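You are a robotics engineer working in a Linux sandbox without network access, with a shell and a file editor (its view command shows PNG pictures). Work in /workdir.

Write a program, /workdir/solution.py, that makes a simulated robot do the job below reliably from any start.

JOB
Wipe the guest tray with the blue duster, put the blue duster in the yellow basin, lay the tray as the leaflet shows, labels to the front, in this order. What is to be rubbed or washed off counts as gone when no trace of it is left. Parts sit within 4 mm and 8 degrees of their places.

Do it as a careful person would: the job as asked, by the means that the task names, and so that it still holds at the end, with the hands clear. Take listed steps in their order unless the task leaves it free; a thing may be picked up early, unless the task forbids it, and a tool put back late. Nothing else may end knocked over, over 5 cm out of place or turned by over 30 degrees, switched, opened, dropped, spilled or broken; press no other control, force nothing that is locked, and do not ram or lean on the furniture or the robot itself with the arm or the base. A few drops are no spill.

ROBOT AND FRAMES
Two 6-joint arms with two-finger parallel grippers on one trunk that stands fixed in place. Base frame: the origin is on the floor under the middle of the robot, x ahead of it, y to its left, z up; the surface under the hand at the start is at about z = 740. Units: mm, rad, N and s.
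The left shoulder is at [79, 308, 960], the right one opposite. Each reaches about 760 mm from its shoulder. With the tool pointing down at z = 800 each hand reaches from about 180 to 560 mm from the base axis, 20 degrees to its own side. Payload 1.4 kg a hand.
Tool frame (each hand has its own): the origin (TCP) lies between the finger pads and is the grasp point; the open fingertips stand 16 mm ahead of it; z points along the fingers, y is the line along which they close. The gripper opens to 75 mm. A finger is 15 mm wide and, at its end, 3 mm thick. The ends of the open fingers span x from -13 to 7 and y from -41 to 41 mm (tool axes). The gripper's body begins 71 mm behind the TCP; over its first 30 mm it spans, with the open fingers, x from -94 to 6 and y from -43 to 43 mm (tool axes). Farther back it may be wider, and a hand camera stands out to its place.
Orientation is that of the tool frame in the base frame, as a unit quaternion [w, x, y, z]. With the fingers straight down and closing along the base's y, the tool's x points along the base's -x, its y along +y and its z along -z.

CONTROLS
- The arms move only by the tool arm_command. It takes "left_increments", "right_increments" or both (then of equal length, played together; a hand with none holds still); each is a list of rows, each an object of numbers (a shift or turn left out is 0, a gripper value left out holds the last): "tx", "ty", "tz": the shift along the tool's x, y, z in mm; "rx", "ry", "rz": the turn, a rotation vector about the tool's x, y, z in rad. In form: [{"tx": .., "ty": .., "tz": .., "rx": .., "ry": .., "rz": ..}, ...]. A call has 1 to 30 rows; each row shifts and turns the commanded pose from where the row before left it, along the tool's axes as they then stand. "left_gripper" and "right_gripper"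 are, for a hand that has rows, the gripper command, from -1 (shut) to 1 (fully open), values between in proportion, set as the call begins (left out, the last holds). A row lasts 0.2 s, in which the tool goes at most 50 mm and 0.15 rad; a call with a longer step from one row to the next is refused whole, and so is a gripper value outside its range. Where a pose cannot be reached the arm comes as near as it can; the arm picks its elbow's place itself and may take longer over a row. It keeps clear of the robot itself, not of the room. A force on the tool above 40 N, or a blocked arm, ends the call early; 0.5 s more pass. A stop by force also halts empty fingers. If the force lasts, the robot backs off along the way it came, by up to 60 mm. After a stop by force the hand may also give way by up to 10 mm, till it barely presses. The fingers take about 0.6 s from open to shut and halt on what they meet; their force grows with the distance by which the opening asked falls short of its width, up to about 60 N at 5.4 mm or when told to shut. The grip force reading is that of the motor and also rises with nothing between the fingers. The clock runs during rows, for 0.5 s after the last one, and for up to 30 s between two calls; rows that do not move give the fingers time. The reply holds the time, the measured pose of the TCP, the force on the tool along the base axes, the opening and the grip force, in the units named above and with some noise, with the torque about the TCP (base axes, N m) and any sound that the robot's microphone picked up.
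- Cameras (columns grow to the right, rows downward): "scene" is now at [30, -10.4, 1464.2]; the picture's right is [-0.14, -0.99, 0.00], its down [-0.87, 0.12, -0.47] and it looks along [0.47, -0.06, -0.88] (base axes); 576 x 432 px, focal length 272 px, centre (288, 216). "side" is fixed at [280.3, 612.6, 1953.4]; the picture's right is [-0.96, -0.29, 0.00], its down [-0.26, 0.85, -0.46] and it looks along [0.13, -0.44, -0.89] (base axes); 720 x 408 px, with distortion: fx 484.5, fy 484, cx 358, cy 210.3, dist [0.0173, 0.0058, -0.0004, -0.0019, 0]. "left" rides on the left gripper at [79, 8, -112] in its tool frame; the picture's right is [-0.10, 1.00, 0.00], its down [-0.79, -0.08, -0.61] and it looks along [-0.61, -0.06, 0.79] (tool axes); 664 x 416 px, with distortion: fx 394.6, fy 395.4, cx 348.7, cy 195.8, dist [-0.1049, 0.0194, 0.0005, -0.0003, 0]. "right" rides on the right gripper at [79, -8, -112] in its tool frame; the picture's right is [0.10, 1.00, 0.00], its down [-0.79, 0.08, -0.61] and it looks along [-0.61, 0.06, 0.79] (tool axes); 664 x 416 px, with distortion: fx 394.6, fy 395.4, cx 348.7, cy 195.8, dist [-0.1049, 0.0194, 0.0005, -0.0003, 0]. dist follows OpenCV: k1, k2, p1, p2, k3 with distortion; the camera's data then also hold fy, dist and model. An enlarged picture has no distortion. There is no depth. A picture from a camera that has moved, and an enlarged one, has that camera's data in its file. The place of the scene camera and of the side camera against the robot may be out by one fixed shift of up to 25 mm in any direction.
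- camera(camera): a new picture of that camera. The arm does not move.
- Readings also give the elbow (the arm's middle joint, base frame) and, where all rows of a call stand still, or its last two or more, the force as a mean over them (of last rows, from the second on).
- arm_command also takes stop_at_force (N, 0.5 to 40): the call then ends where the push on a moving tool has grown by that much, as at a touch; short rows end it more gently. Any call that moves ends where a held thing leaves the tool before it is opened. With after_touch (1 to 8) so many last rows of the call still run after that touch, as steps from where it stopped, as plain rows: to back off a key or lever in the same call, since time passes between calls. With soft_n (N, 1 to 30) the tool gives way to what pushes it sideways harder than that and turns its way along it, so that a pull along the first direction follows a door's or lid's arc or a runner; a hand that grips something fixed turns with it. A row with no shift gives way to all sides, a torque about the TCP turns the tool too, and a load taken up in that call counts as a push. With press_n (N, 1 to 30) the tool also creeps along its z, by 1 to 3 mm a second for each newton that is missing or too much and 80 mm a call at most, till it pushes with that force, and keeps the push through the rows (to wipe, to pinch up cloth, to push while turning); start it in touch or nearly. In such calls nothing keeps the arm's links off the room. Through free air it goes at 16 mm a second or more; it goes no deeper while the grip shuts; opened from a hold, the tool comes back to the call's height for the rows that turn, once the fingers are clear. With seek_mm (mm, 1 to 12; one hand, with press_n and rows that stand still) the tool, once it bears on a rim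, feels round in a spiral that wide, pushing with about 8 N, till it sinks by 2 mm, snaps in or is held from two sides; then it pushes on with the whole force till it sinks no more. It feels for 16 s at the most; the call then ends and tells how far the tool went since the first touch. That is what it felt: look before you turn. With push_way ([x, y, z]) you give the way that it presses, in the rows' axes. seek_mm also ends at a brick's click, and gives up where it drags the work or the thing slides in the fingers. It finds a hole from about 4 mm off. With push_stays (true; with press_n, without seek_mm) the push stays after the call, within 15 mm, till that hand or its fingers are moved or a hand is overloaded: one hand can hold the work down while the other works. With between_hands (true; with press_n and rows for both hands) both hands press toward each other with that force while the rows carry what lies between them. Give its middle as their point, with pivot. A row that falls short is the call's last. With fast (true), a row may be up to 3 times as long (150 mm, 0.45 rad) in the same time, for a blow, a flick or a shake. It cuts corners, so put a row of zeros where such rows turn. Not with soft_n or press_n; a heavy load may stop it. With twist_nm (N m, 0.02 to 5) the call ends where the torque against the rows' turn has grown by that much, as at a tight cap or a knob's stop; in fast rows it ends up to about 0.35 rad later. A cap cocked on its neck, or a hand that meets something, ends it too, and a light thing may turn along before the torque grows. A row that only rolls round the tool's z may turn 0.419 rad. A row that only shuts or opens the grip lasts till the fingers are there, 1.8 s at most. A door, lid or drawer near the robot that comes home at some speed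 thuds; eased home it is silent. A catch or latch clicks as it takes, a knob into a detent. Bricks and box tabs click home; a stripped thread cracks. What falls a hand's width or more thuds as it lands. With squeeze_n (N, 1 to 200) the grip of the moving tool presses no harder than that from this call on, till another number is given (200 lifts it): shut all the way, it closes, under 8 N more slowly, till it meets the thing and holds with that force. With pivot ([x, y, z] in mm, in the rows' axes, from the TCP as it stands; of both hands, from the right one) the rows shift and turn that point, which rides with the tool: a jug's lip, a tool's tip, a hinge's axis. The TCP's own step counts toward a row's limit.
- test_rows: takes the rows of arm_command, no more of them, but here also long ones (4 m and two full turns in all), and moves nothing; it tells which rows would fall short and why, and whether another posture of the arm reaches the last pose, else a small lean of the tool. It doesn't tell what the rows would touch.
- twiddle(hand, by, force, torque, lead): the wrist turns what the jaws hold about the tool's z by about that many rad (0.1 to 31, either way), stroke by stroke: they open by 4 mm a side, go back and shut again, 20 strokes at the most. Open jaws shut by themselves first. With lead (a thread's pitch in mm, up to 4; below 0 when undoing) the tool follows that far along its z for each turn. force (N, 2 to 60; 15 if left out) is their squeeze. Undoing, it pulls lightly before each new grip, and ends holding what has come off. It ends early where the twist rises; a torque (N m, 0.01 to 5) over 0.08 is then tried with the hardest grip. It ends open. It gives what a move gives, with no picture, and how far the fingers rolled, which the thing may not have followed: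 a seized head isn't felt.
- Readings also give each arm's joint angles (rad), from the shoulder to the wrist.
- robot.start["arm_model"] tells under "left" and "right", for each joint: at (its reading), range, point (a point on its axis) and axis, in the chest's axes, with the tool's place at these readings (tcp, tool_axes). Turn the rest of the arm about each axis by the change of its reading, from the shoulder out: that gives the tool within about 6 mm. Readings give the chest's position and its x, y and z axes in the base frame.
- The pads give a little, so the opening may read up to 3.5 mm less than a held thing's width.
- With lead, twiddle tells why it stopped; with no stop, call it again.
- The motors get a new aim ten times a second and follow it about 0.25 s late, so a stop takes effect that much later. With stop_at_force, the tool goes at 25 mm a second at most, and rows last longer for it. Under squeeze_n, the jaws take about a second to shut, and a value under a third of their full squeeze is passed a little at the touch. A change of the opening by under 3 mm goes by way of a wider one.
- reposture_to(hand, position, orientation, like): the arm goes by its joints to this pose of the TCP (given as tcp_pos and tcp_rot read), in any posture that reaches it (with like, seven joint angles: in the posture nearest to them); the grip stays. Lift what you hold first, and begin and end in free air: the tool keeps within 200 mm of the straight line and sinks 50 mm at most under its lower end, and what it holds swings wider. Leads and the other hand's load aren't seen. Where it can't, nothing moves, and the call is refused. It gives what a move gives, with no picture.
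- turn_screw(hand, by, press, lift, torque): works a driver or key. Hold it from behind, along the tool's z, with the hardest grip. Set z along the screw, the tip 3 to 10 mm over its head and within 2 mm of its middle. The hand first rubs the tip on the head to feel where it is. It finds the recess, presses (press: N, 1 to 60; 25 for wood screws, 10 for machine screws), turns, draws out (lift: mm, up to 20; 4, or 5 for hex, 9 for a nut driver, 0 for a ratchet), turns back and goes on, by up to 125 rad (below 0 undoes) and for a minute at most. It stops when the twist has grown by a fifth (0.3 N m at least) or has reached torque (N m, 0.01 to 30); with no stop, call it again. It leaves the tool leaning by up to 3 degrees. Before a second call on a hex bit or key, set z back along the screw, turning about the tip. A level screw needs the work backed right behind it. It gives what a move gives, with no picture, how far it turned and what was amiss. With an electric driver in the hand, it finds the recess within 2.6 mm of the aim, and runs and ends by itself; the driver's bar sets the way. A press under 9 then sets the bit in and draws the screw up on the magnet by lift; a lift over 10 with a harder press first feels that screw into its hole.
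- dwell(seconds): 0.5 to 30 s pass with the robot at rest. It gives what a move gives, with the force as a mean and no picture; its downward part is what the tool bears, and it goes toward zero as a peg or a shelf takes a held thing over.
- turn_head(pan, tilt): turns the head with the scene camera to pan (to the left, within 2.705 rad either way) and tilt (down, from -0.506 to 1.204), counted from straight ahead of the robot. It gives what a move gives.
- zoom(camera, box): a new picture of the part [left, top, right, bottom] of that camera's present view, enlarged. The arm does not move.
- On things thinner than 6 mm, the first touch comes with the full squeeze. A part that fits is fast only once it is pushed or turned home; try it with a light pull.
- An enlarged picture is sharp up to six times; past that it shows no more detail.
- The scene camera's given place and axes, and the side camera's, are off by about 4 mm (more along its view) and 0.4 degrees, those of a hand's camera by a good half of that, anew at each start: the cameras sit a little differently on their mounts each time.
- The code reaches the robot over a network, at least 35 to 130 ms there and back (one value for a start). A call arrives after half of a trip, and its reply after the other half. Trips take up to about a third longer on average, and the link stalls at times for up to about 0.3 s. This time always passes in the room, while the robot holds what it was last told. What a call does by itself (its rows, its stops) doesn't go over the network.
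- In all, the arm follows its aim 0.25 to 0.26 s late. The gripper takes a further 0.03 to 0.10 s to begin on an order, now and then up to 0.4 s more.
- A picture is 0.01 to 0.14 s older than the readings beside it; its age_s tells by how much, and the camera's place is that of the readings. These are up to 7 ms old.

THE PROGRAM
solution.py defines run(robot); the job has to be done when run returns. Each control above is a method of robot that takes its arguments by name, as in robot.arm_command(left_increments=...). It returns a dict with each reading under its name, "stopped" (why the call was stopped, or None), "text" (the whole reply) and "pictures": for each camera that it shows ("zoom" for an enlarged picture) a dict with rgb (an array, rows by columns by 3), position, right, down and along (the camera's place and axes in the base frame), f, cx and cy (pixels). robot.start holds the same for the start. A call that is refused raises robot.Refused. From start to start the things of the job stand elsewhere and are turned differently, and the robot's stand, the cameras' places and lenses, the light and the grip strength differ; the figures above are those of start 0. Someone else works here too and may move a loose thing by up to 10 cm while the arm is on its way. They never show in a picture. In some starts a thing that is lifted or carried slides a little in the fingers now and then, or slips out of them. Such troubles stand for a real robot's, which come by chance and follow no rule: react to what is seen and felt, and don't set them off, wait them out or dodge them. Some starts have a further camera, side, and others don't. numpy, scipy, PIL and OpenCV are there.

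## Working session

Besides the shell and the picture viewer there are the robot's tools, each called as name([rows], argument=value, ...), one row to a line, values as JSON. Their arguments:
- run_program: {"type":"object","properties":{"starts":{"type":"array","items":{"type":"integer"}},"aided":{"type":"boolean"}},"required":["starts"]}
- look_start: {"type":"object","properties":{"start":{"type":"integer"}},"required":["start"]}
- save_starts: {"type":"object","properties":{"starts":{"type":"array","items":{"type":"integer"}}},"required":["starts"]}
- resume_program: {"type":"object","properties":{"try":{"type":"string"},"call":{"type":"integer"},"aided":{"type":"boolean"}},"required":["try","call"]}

Start 0 reads:
clock: 0.0
left_tcp_pos: [295.6, 413.9, 991.6]
left_tcp_rot: [0.004, -0.002, 1.0, -0.001]
left_force: [0.8, -0.4, 0.6]
left_moment: [0.03, 0.02, 0.01]
left_finger_gap: 75.0
left_grasp_force: 0.1
left_joint angles: [-0.389, 0.108, 0.0, 1.663, 1.363, 1.567, -0.386]
left_elbow: [106.2, 317.2, 1220.4]
right_tcp_pos: [289.0, -166.3, 1016.1]
right_tcp_rot: [0.002, 0.0, 1.0, 0.008]
right_force: [0.3, -0.5, 0.1]
right_moment: [0.02, -0.03, -0.01]
right_finger_gap: 74.9
right_grasp_force: 0.0
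right_joint angles: [0.449, 0.12, 0.0, 1.553, 1.459, 1.559, 0.449]
right_elbow: [104.9, -279.2, 1222.4]
chest position: [-0.0, -0.1, 960.1]
chest axes: [[1.0, -0.0002, 0.0], [0.0002, 1.0, 0.0], [0.0, 0.0, 1.0]]
head pan, tilt: [-0.136, 1.08]
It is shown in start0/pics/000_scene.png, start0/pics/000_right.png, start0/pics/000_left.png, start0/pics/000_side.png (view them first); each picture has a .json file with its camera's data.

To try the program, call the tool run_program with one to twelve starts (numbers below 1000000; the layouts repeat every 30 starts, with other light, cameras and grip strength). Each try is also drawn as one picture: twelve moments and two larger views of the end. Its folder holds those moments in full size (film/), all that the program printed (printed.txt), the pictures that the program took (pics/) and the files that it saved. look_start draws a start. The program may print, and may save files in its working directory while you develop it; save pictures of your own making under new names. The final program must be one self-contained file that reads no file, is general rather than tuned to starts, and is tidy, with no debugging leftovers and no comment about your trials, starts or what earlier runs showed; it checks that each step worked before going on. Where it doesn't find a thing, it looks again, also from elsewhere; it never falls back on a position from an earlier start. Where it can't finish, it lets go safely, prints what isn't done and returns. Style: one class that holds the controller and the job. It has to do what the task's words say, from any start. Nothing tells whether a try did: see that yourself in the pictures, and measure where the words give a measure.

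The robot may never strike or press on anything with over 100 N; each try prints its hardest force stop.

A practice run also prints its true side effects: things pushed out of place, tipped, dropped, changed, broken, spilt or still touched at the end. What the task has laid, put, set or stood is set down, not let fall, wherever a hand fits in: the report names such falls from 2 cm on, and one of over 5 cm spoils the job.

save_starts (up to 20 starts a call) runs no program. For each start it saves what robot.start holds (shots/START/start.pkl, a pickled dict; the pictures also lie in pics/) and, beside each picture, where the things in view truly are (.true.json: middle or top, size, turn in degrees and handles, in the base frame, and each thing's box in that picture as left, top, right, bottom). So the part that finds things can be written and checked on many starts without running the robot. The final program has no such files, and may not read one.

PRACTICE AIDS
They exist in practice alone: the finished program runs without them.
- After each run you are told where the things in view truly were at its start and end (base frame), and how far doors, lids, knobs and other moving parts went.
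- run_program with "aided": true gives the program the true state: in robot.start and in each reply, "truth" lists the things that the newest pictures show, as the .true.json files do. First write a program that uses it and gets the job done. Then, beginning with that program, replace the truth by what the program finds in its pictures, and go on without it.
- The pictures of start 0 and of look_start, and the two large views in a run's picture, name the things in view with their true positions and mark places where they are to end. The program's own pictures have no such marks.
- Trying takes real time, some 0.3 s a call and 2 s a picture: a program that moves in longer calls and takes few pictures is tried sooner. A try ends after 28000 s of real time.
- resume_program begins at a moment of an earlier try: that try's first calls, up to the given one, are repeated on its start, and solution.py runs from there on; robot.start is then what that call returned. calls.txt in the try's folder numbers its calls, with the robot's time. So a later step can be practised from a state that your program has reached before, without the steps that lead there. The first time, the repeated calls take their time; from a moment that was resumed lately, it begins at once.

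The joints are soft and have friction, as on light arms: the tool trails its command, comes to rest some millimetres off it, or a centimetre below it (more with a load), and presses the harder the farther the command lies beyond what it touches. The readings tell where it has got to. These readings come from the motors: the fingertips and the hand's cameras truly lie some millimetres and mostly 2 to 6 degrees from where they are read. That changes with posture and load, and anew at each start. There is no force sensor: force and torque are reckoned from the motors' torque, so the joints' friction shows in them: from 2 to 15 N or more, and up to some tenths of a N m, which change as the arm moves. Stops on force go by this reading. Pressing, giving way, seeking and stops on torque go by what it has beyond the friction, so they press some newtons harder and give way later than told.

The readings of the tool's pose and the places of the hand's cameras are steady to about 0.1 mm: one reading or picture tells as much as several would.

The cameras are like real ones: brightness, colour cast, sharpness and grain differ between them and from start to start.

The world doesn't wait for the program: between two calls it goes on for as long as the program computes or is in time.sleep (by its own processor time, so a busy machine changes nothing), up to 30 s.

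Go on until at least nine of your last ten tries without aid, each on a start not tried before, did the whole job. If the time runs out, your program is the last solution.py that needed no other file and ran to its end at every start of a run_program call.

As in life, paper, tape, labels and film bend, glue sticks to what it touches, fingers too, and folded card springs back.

```bash
cd /workdir; ls -laR . | head -50; cat start0/pics/*.json; nproc; free -g; python3 -V; pip list 2>/dev/null
```

```text
.:
total 16
drwxr-xr-x  4 agent agent 4096 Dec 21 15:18 .
drwxr-xr-x 22 root  root  4096 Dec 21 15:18 ..
drwxr-xr-x  2 agent agent 4096 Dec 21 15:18 pics
drwxr-xr-x  3 agent agent 4096 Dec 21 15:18 start0

./pics:
total 8
drwxr-xr-x 2 agent agent 4096 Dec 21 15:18 .
drwxr-xr-x 4 agent agent 4096 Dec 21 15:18 ..

./start0:
total 12
drwxr-xr-x 3 agent agent 4096 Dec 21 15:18 .
drwxr-xr-x 4 agent agent 4096 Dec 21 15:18 ..
drwxr-xr-x 2 agent agent 4096 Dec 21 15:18 pics

./start0/pics:
total 1368
drwxr-xr-x 2 agent agent   4096 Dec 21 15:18 .
drwxr-xr-x 3 agent agent   4096 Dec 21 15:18 ..
-rw-r--r-- 1 agent agent    277 Jan  1  1970 000_left.json
-rw-r--r-- 1 agent agent 330156 Jan  1  1970 000_left.png
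-rw-r--r-- 1 agent agent    275 Jan  1  1970 000_right.json
-rw-r--r-- 1 agent agent 325812 Jan  1  1970 000_right.png
-rw-r--r-- 1 agent agent    196 Jan  1  1970 000_scene.json
-rw-r--r-- 1 agent agent 336153 Jan  1  1970 000_scene.png
-rw-r--r-- 1 agent agent    276 Jan  1  1970 000_side.json
-rw-r--r-- 1 agent agent 374215 Jan  1  1970 000_side.png
{"position": [216.1, 421.8, 1104.6], "right": [0.0935, 0.9956, -0.0006], "down": [0.7838, -0.0732, 0.6166], "along": [0.6139, -0.0582, -0.7872], "f": 394.6, "cx": 348.7, "cy": 195.8, "fy": 395.4, "dist": [-0.1049, 0.0194, 0.0005, -0.0003, 0], "model": "radial", "age_s": 0.084}{"position": [209.5, -176.2, 1127.9], "right": [-0.0978, 0.9951, 0.0156], "down": [0.7856, 0.0676, 0.6151], "along": [0.611, 0.0723, -0.7883], "f": 394.6, "cx": 348.7, "cy": 195.8, "fy": 395.4, "dist": [-0.1049, 0.0194, 0.0005, -0.0003, 0], "model": "radial", "age_s": 0.116}{"position": [30.0, -10.4, 1464.2], "right": [-0.1352, -0.9908, 0.0], "down": [-0.8743, 0.1193, -0.4705], "along": [0.4662, -0.0636, -0.8824], "f": 271.9, "cx": 288.0, "cy": 216.0, "age_s": 0.093}{"position": [280.3, 612.6, 1953.4], "right": [-0.9562, -0.2928, 0.0], "down": [-0.2605, 0.8507, -0.4566], "along": [0.1337, -0.4366, -0.8897], "f": 484.5, "cx": 358.0, "cy": 210.3, "fy": 484.0, "dist": [0.0173, 0.0058, -0.0004, -0.0019, 0], "model": "radial", "age_s": 0.113}2
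               total        used        free      shared  buff/cache   available
Mem:               3           0           3           0           0           3
Swap:              0           0           0
Python 3.13.15
```

View /workdir/start0/pics/000_scene.png

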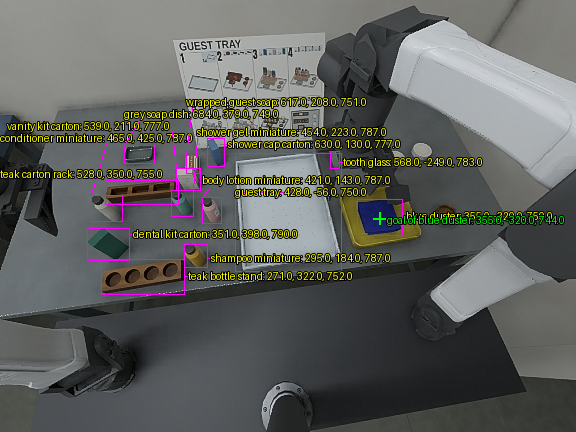

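View /workdir/start0/pics/000_right.png

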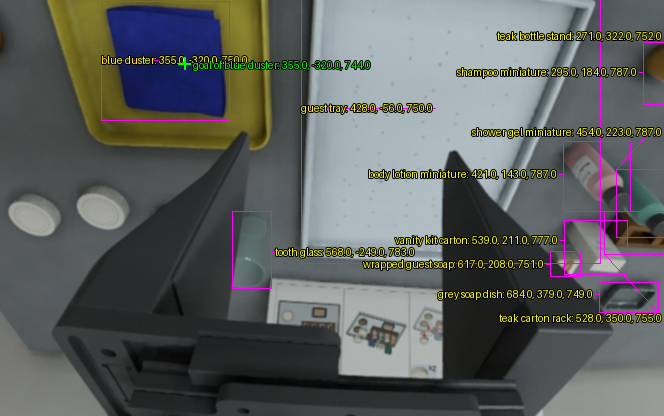

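View /workdir/start0/pics/000_left.png

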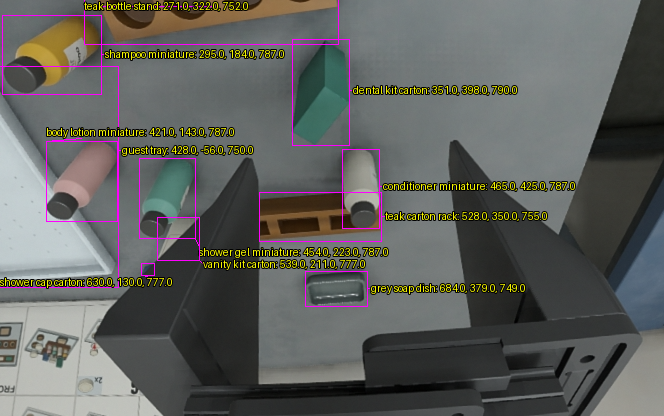

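View /workdir/start0/pics/000_side.png

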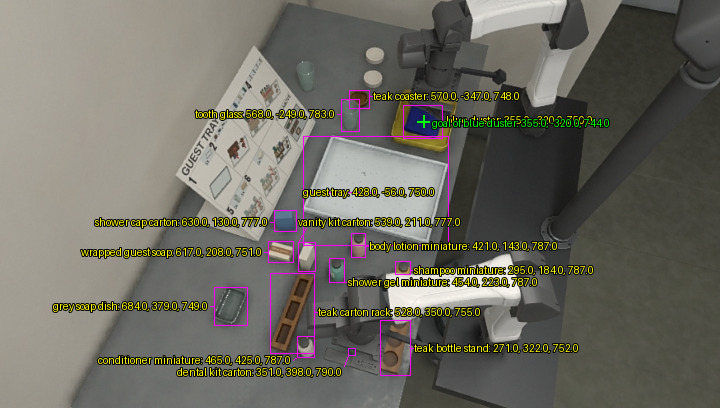

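save_starts(starts=[0,1,2,3,4,5,6,7,8,9,10,11,12,13,14,15,16,17,18,19])

```text
shots/0: start.pkl, pics/000_scene.true.json, pics/000_right.true.json, pics/000_left.true.json, pics/000_side.true.json
shots/1: start.pkl, pics/000_scene.true.json, pics/000_right.true.json, pics/000_left.true.json, pics/000_side.true.json
shots/2: start.pkl, pics/000_scene.true.json, pics/000_right.true.json, pics/000_left.true.json, pics/000_side.true.json
shots/3: start.pkl, pics/000_scene.true.json, pics/000_right.true.json, pics/000_left.true.json, pics/000_side.true.json
shots/4: start.pkl, pics/000_scene.true.json, pics/000_right.true.json, pics/000_left.true.json, pics/000_side.true.json
shots/5: start.pkl, pics/000_scene.true.json, pics/000_right.true.json, pics/000_left.true.json, pics/000_side.true.json
shots/6: start.pkl, pics/000_scene.true.json, pics/000_right.true.json, pics/000_left.true.json
shots/7: start.pkl, pics/000_scene.true.json, pics/000_right.true.json, pics/000_left.true.json, pics/000_side.true.json
shots/8: start.pkl, pics/000_scene.true.json, pics/000_right.true.json, pics/000_left.true.json, pics/000_side.true.json
shots/9: start.pkl, pics/000_scene.true.json, pics/000_right.true.json, pics/000_left.true.json, pics/000_side.true.json
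shots/10: start.pkl, pics/000_scene.true.json, pics/000_right.true.json, pics/000_left.true.json, pics/000_side.true.json
shots/11: start.pkl, pics/000_scene.true.json, pics/000_right.true.json, pics/000_left.true.json, pics/000_side.true.json
shots/12: start.pkl, pics/000_scene.true.json, pics/000_right.true.json, pics/000_left.true.json, pics/000_side.true.json
shots/13: start.pkl, pics/000_scene.true.json, pics/000_right.true.json, pics/000_left.true.json, pics/000_side.true.json
shots/14: start.pkl, pics/000_scene.true.json, pics/000_right.true.json, pics/000_left.true.json, pics/000_side.true.json
shots/15: start.pkl, pics/000_scene.true.json, pics/000_right.true.json, pics/000_left.true.json, pics/000_side.true.json
shots/16: start.pkl, pics/000_scene.true.json, pics/000_right.true.json, pics/000_left.true.json, pics/000_side.true.json
shots/17: start.pkl, pics/000_scene.true.json, pics/000_right.true.json, pics/000_left.true.json, pics/000_side.true.json
shots/18: start.pkl, pics/000_scene.true.json, pics/000_right.true.json, pics/000_left.true.json, pics/000_side.true.json
shots/19: start.pkl, pics/000_scene.true.json, pics/000_right.true.json, pics/000_left.true.json, pics/000_side.true.json
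```

look_start(start=1)

```text
clock: 0.0
left_tcp_pos: [215.9, 512.8, 1009.0]
left_tcp_rot: [-0.006, -0.002, 1.0, 0.006]
left_force: [-1.1, 0.1, -0.9]
left_moment: [-0.01, -0.04, -0.05]
left_finger_gap: 74.9
left_grasp_force: 0.1
left_joint angles: [-0.808, 0.08, 0.0, 1.63, 1.431, 1.588, -0.805]
left_elbow: [86.2, 327.6, 1222.9]
right_tcp_pos: [296.3, -408.8, 953.3]
right_tcp_rot: [-0.005, 0.003, 1.0, -0.01]
right_force: [-0.2, 0.7, 0.1]
right_moment: [0.03, -0.01, 0.0]
right_finger_gap: 75.0
right_grasp_force: 0.1
right_joint angles: [-0.36, 0.117, 0.0, 1.81, 1.218, 1.592, -0.354]
right_elbow: [108.9, -317.0, 1221.7]
chest position: [-0.1, 0.0, 960.1]
chest axes: [[1.0, -0.0002, 0.0], [0.0002, 1.0, 0.0], [0.0, 0.0, 1.0]]
head pan, tilt: [0.262, 1.058]
pictures: runs/002_start1/pics/000_scene.png, runs/002_start1/pics/000_right.png, runs/002_start1/pics/000_left.png, runs/002_start1/pics/000_side.png
```

```bash
cd /workdir; ls -R shots/0 runs; cat shots/0/pics/*scene.true.json; echo; cat shots/0/pics/*side.true.json; echo; python3 -c "
import pickle
d=pickle.load(open('shots/0/start.pkl','rb'))
for k,v in d.items():
    if k!='pictures': print(k,':',v)
print(d['pictures'].keys(), d['pictures']['left'].keys())
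import scipy,cv2,numpy,PIL
print(scipy.__version__,cv2.__version__,numpy.__version__,PIL.__version__)
"; python3 -c "import matplotlib" ; python3 -c "import sklearn"; python3 -c "import torch"; python3 -c "import mujoco"; which gcc g++
```

```text
runs:
002_start1

runs/002_start1:
pics

runs/002_start1/pics:
000_left.json
000_left.png
000_right.json
000_right.png
000_scene.json
000_scene.png
000_side.json
000_side.png

shots/0:
pics
start.pkl

shots/0/pics:
000_left.json
000_left.png
000_left.true.json
000_right.json
000_right.png
000_right.true.json
000_scene.json
000_scene.png
000_scene.true.json
000_side.json
000_side.png
000_side.true.json
{"time_s": 0.0, "things": [{"name": "blue duster", "centre": [355.0, -320.0, 750.0], "corners": [[403.0, -370.0, 745.0], [407.0, -272.0, 756.0], [302.0, -276.0, 751.0], [305.0, -368.0, 762.0]], "top_z": 762.0, "box": [357, 199, 402, 235]}, {"name": "guest tray", "centre": [428.0, -56.0, 750.0], "size": [354.0, 258.0, 20.0], "yaw": -180.0, "tilt": 0, "foot_top_z": [740.0, 760.0], "box": [235, 153, 341, 271]}, {"name": "basin", "top": [355.0, -320.0, 744.0], "size": [184.0, 164.0], "yaw": -88.0}, {"name": "teak bottle stand", "centre": [271.0, 322.0, 752.0], "size": [192.0, 52.0, 24.0], "yaw": -88.0, "tilt": 0, "foot_top_z": [740.0, 764.0], "box": [101, 259, 184, 294]}, {"name": "shampoo miniature", "centre": [295.0, 184.0, 787.0], "size": [35.0, 35.0, 95.0], "yaw": 125.0, "tilt": 0, "foot_top_z": [740.0, 835.0], "box": [184, 244, 207, 267]}, {"name": "conditioner miniature", "centre": [465.0, 425.0, 787.0], "size": [35.0, 35.0, 95.0], "yaw": 161.0, "tilt": 0, "foot_top_z": [740.0, 835.0], "box": [91, 195, 122, 221]}, {"name": "shower gel miniature", "centre": [454.0, 223.0, 787.0], "size": [35.0, 35.0, 95.0], "yaw": 105.0, "tilt":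 0, "foot_top_z": [740.0, 835.0], "box": [171, 190, 193, 216]}, {"name": "body lotion miniature", "centre": [421.0, 143.0, 787.0], "size": [35.0, 35.0, 95.0], "yaw": 15.0, "tilt": 0, "foot_top_z": [740.0, 835.0], "box": [202, 197, 221, 223]}, {"name": "teak carton rack", "centre": [528.0, 350.0, 755.0], "size": [192.0, 40.0, 30.0], "yaw": -91.0, "tilt": 0, "foot_top_z": [740.0, 770.0], "box": [105, 180, 178, 204]}, {"name": "dental kit carton", "centre": [351.0, 398.0, 790.0], "size": [45.0, 22.0, 100.0], "yaw": 139.0, "tilt": 0, "foot_top_z": [740.0, 840.0], "box": [87, 228, 129, 260]}, {"name": "vanity kit carton", "centre": [539.0, 211.0, 777.0], "size": [45.0, 22.0, 75.0], "yaw": -93.0, "tilt": 0, "foot_top_z": [740.0, 815.0], "box": [176, 168, 200, 190]}, {"name": "shower cap carton", "centre": [630.0, 130.0, 777.0], "size": [45.0, 22.0, 75.0], "yaw": 21.0, "tilt": 0, "foot_top_z": [740.0, 815.0], "box": [207, 138, 224, 166]}, {"name": "grey soap dish", "centre": [684.0, 379.0, 749.0], "size": [86.0, 58.0, 18.0], "yaw": -90.0, "tilt": 0, "foot_top_z": [740.0, 758.0], "box": [124, 145, 154, 163]}, {"name": "wrapped guest soap", "centre": [617.0, 208.0, 751.0], "size": [58.0, 38.0, 22.0], "yaw": 1.0, "tilt": 0, "foot_top_z": [740.0, 762.0], "box": [186, 155, 199, 173]}, {"name": "teak coaster", "centre": [570.0, -347.0, 748.0], "size": [60.0, 60.0, 16.0], "yaw": 87.0, "tilt": 0, "foot_top_z": [740.0, 756.0]}, {"name": "tooth glass", "centre": [568.0, -249.0, 783.0], "size": [54.0, 53.0, 85.0], "yaw": 92.0, "tilt": 0, "foot_top_z": [740.0, 825.0], "box": [330, 151, 339, 168]}]}
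{"time_s": 0.0, "things": [{"name": "blue duster", "centre": [355.0, -320.0, 750.0], "corners": [[403.0, -370.0, 745.0], [407.0, -272.0, 756.0], [302.0, -276.0, 751.0], [305.0, -368.0, 762.0]], "top_z": 762.0, "box": [403, 105, 442, 138]}, {"name": "guest tray", "centre": [428.0, -56.0, 750.0], "size": [354.0, 258.0, 20.0], "yaw": -180.0, "tilt": 0, "foot_top_z": [740.0, 760.0], "box": [303, 136, 448, 245]}, {"name": "basin", "top": [355.0, -320.0, 744.0], "size": [184.0, 164.0], "yaw": -88.0}, {"name": "teak bottle stand", "centre": [271.0, 322.0, 752.0], "size": [192.0, 52.0, 24.0], "yaw": -88.0, "tilt": 0, "foot_top_z": [740.0, 764.0], "box": [380, 320, 410, 375]}, {"name": "shampoo miniature", "centre": [295.0, 184.0, 787.0], "size": [35.0, 35.0, 95.0], "yaw": 125.0, "tilt": 0, "foot_top_z": [740.0, 835.0], "box": [395, 261, 410, 274]}, {"name": "conditioner miniature", "centre": [465.0, 425.0, 787.0], "size": [35.0, 35.0, 95.0], "yaw": 161.0, "tilt": 0, "foot_top_z": [740.0, 835.0], "box": [297, 336, 314, 357]}, {"name": "shower gel miniature", "centre": [454.0, 223.0, 787.0], "size": [35.0, 35.0, 95.0], "yaw": 105.0, "tilt": 0, "foot_top_z": [740.0, 835.0], "box": [329, 258, 344, 282]}, {"name": "body lotion miniature", "centre": [421.0, 143.0, 787.0], "size": [35.0, 35.0, 95.0], "yaw": 15.0, "tilt": 0, "foot_top_z": [740.0, 835.0], "box": [351, 233, 365, 257]}, {"name": "teak carton rack", "centre": [528.0, 350.0, 755.0], "size": [192.0, 40.0, 30.0], "yaw": -91.0, "tilt": 0, "foot_top_z": [740.0, 770.0], "box": [270, 273, 314, 353]}, {"name": "dental kit carton", "centre": [351.0, 398.0, 790.0], "size": [45.0, 22.0, 100.0], "yaw": 139.0, "tilt": 0, "foot_top_z": [740.0, 840.0], "box": [348, 348, 355, 355]}, {"name": "vanity kit carton", "centre": [539.0, 211.0, 777.0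], "size": [45.0, 22.0, 75.0], "yaw": -93.0, "tilt": 0, "foot_top_z": [740.0, 815.0], "box": [298, 242, 315, 271]}, {"name": "shower cap carton", "centre": [630.0, 130.0, 777.0], "size": [45.0, 22.0, 75.0], "yaw": 21.0, "tilt": 0, "foot_top_z": [740.0, 815.0], "box": [274, 210, 296, 231]}, {"name": "grey soap dish", "centre": [684.0, 379.0, 749.0], "size": [86.0, 58.0, 18.0], "yaw": -90.0, "tilt": 0, "foot_top_z": [740.0, 758.0], "box": [214, 287, 247, 325]}, {"name": "wrapped guest soap", "centre": [617.0, 208.0, 751.0], "size": [58.0, 38.0, 22.0], "yaw": 1.0, "tilt": 0, "foot_top_z": [740.0, 762.0], "box": [268, 241, 293, 262]}, {"name": "teak coaster", "centre": [570.0, -347.0, 748.0], "size": [60.0, 60.0, 16.0], "yaw": 87.0, "tilt": 0, "foot_top_z": [740.0, 756.0], "box": [349, 90, 369, 108]}, {"name": "tooth glass", "centre": [568.0, -249.0, 783.0], "size": [54.0, 53.0, 85.0], "yaw": 92.0, "tilt": 0, "foot_top_z": [740.0, 825.0], "box": [341, 99, 359, 131]}]}
stopped : None
text : clock: 0.0
left_tcp_pos: [295.6, 413.9, 991.6]
left_tcp_rot: [0.004, -0.002, 1.0, -0.001]
left_force: [0.8, -0.4, 0.6]
left_moment: [0.03, 0.02, 0.01]
left_finger_gap: 75.0
left_grasp_force: 0.1
left_joint angles: [-0.389, 0.108, 0.0, 1.663, 1.363, 1.567, -0.386]
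left_elbow: [106.2, 317.2, 1220.4]
right_tcp_pos: [289.0, -166.3, 1016.1]
right_tcp_rot: [0.002, 0.0, 1.0, 0.008]
right_force: [0.3, -0.5, 0.1]
right_moment: [0.02, -0.03, -0.01]
right_finger_gap: 74.9
right_grasp_force: 0.0
right_joint angles: [0.449, 0.12, 0.0, 1.553, 1.459, 1.559, 0.449]
right_elbow: [104.9, -279.2, 1222.4]
chest position: [-0.0, -0.1, 960.1]
chest axes: [[1.0, -0.0002, 0.0], [0.0002, 1.0, 0.0], [0.0, 0.0, 1.0]]
head pan, tilt: [-0.136, 1.08]
clock : 0.0
left_tcp_pos : [295.6, 413.9, 991.6]
left_tcp_rot : [0.004, -0.002, 1.0, -0.001]
left_force : [0.8, -0.4, 0.6]
left_moment : [0.03, 0.02, 0.01]
left_finger_gap : 75.0
left_grasp_force : 0.1
left_joint angles : [-0.389, 0.108, 0.0, 1.663, 1.363, 1.567, -0.386]
left_elbow : [106.2, 317.2, 1220.4]
right_tcp_pos : [289.0, -166.3, 1016.1]
right_tcp_rot : [0.002, 0.0, 1.0, 0.008]
right_force : [0.3, -0.5, 0.1]
right_moment : [0.02, -0.03, -0.01]
right_finger_gap : 74.9
right_grasp_force : 0.0
right_joint angles : [0.449, 0.12, 0.0, 1.553, 1.459, 1.559, 0.449]
right_elbow : [104.9, -279.2, 1222.4]
chest position : [-0.0, -0.1, 960.1]
chest axes : [[1.0, -0.0002, 0.0], [0.0002, 1.0, 0.0], [0.0, 0.0, 1.0]]
head pan, tilt : [-0.136, 1.08]
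arm_model : {'left': {'at': [-0.38973, 0.10891, 0.0, 1.66312, 1.3638, 1.56731, -0.38519], 'range': [[-2.58309, 3.01942], [-1.53589, 2.05949], [0.0, 0.0], [0.03491, 3.05433], [-1.53589, 1.53589], [0.03491, 3.10669], [-2.05949, 2.05949]], 'point': [[60.0, 300.0, -40.9], [78.5, 307.6, 0.0], [78.5, 307.6, 0.0], [105.0, 318.5, 262.4], [338.2, 414.2, 272.3], [375.1, 429.4, 198.5], [338.8, 414.4, 163.0]], 'axis': [[0.0, 0.0, -1.0], [-0.3799, 0.925, 0.0], [0.0, 0.0, 0.0], [-0.3799, 0.925, 0.0], [-0.3799, 0.925, 0.0], [0.925, 0.3799, 0.0057], [-0.0066, 0.001, 1.0]], 'slides': [False, False, False, False, False, False, False], 'tcp': [295.7, 414.0, 31.7], 'tool_axes': [[-1.0, -0.0045, -0.0066], [-0.0044, 1.0, -0.0011], [0.0066, -0.001, -1.0]]}, 'right': {'at': [0.44838, 0.1206, 0.0, 1.55334, 1.4584, 1.55806, 0.44768], 'range': [[-2.58309, 3.01942], [-1.53589, 2.05949], [0.0, 0.0], [0.03491, 3.05433], [-1.53589, 1.53589], [0.03491, 3.10669], [-2.05949, 2.05949]], 'point': [[60.0, -300.0, -40.9], [78.0, -291.3, 0.0], [78.0, -291.3, 0.0], [106.6, -277.5, 262.1], [331.8, -169.2, 296.6], [368.0, -151.8, 222.9], [332.5, -168.4, 187.3]], 'axis': [[0.0, 0.0, 1.0], [-0.4335, 0.9011, 0.0], [0.0, 0.0, 0.0], [-0.4335, 0.9011, 0.0], [-0.4335, 0.9011, 0.0], [-0.9011, -0.4335, -0.0095], [0.003, 0.0156, -0.9999]], 'slides': [False, False, False, False, False, False, False], 'tcp': [288.9, -166.4, 56.2], 'tool_axes': [[-1.0, -0.0007, -0.003], [-0.0007, 0.9999, 0.0156], [0.003, 0.0156, -0.9999]]}}
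dict_keys(['scene', 'right', 'left', 'side']) dict_keys(['position', 'right', 'down', 'along', 'f', 'cx', 'cy', 'fy', 'dist', 'model', 'age_s', 'rgb'])
1.16.1 4.12.0 2.3.5 12.3.0Traceback (most recent call last):
  File "<string>", line 1, in <module>
    import matplotlib
ModuleNotFoundError: No module named 'matplotlib'
Traceback (most recent call last):
  File "<string>", line 1, in <module>
    import sklearn
ModuleNotFoundError: No module named 'sklearn'
Traceback (most recent call last):
  File "<string>", line 1, in <module>
    import torch
ModuleNotFoundError: No module named 'torch'
which: no gcc in (/usr/local/sbin:/usr/local/bin:/usr/sbin:/usr/bin:/sbin:/bin)
which: no g++ in (/usr/local/sbin:/usr/local/bin:/usr/sbin:/usr/bin:/sbin:/bin)
```

View /workdir/runs/002_start1/pics/000_scene.png

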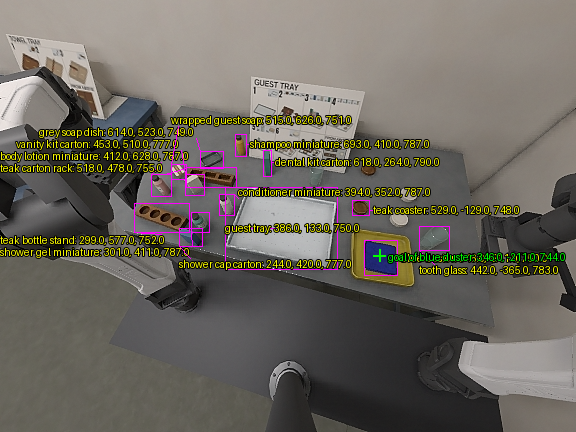

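save_starts(starts=[20,21,22,23,24,25,26,27,28,29,30,31])

```text
shots/20: start.pkl, pics/000_scene.true.json, pics/000_right.true.json, pics/000_left.true.json, pics/000_side.true.json
shots/21: start.pkl, pics/000_scene.true.json, pics/000_right.true.json, pics/000_left.true.json, pics/000_side.true.json
shots/22: start.pkl, pics/000_scene.true.json, pics/000_right.true.json, pics/000_left.true.json, pics/000_side.true.json
shots/23: start.pkl, pics/000_scene.true.json, pics/000_right.true.json, pics/000_left.true.json, pics/000_side.true.json
shots/24: start.pkl, pics/000_scene.true.json, pics/000_right.true.json, pics/000_left.true.json, pics/000_side.true.json
shots/25: start.pkl, pics/000_scene.true.json, pics/000_right.true.json, pics/000_left.true.json, pics/000_side.true.json
shots/26: start.pkl, pics/000_scene.true.json, pics/000_right.true.json, pics/000_left.true.json, pics/000_side.true.json
shots/27: start.pkl, pics/000_scene.true.json, pics/000_right.true.json, pics/000_left.true.json, pics/000_side.true.json
shots/28: start.pkl, pics/000_scene.true.json, pics/000_right.true.json, pics/000_left.true.json, pics/000_side.true.json
shots/29: start.pkl, pics/000_scene.true.json, pics/000_right.true.json, pics/000_left.true.json, pics/000_side.true.json
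shots/30: start.pkl, pics/000_scene.true.json, pics/000_right.true.json, pics/000_left.true.json, pics/000_side.true.json
shots/31: start.pkl, pics/000_scene.true.json, pics/000_right.true.json, pics/000_left.true.json, pics/000_side.true.json
```

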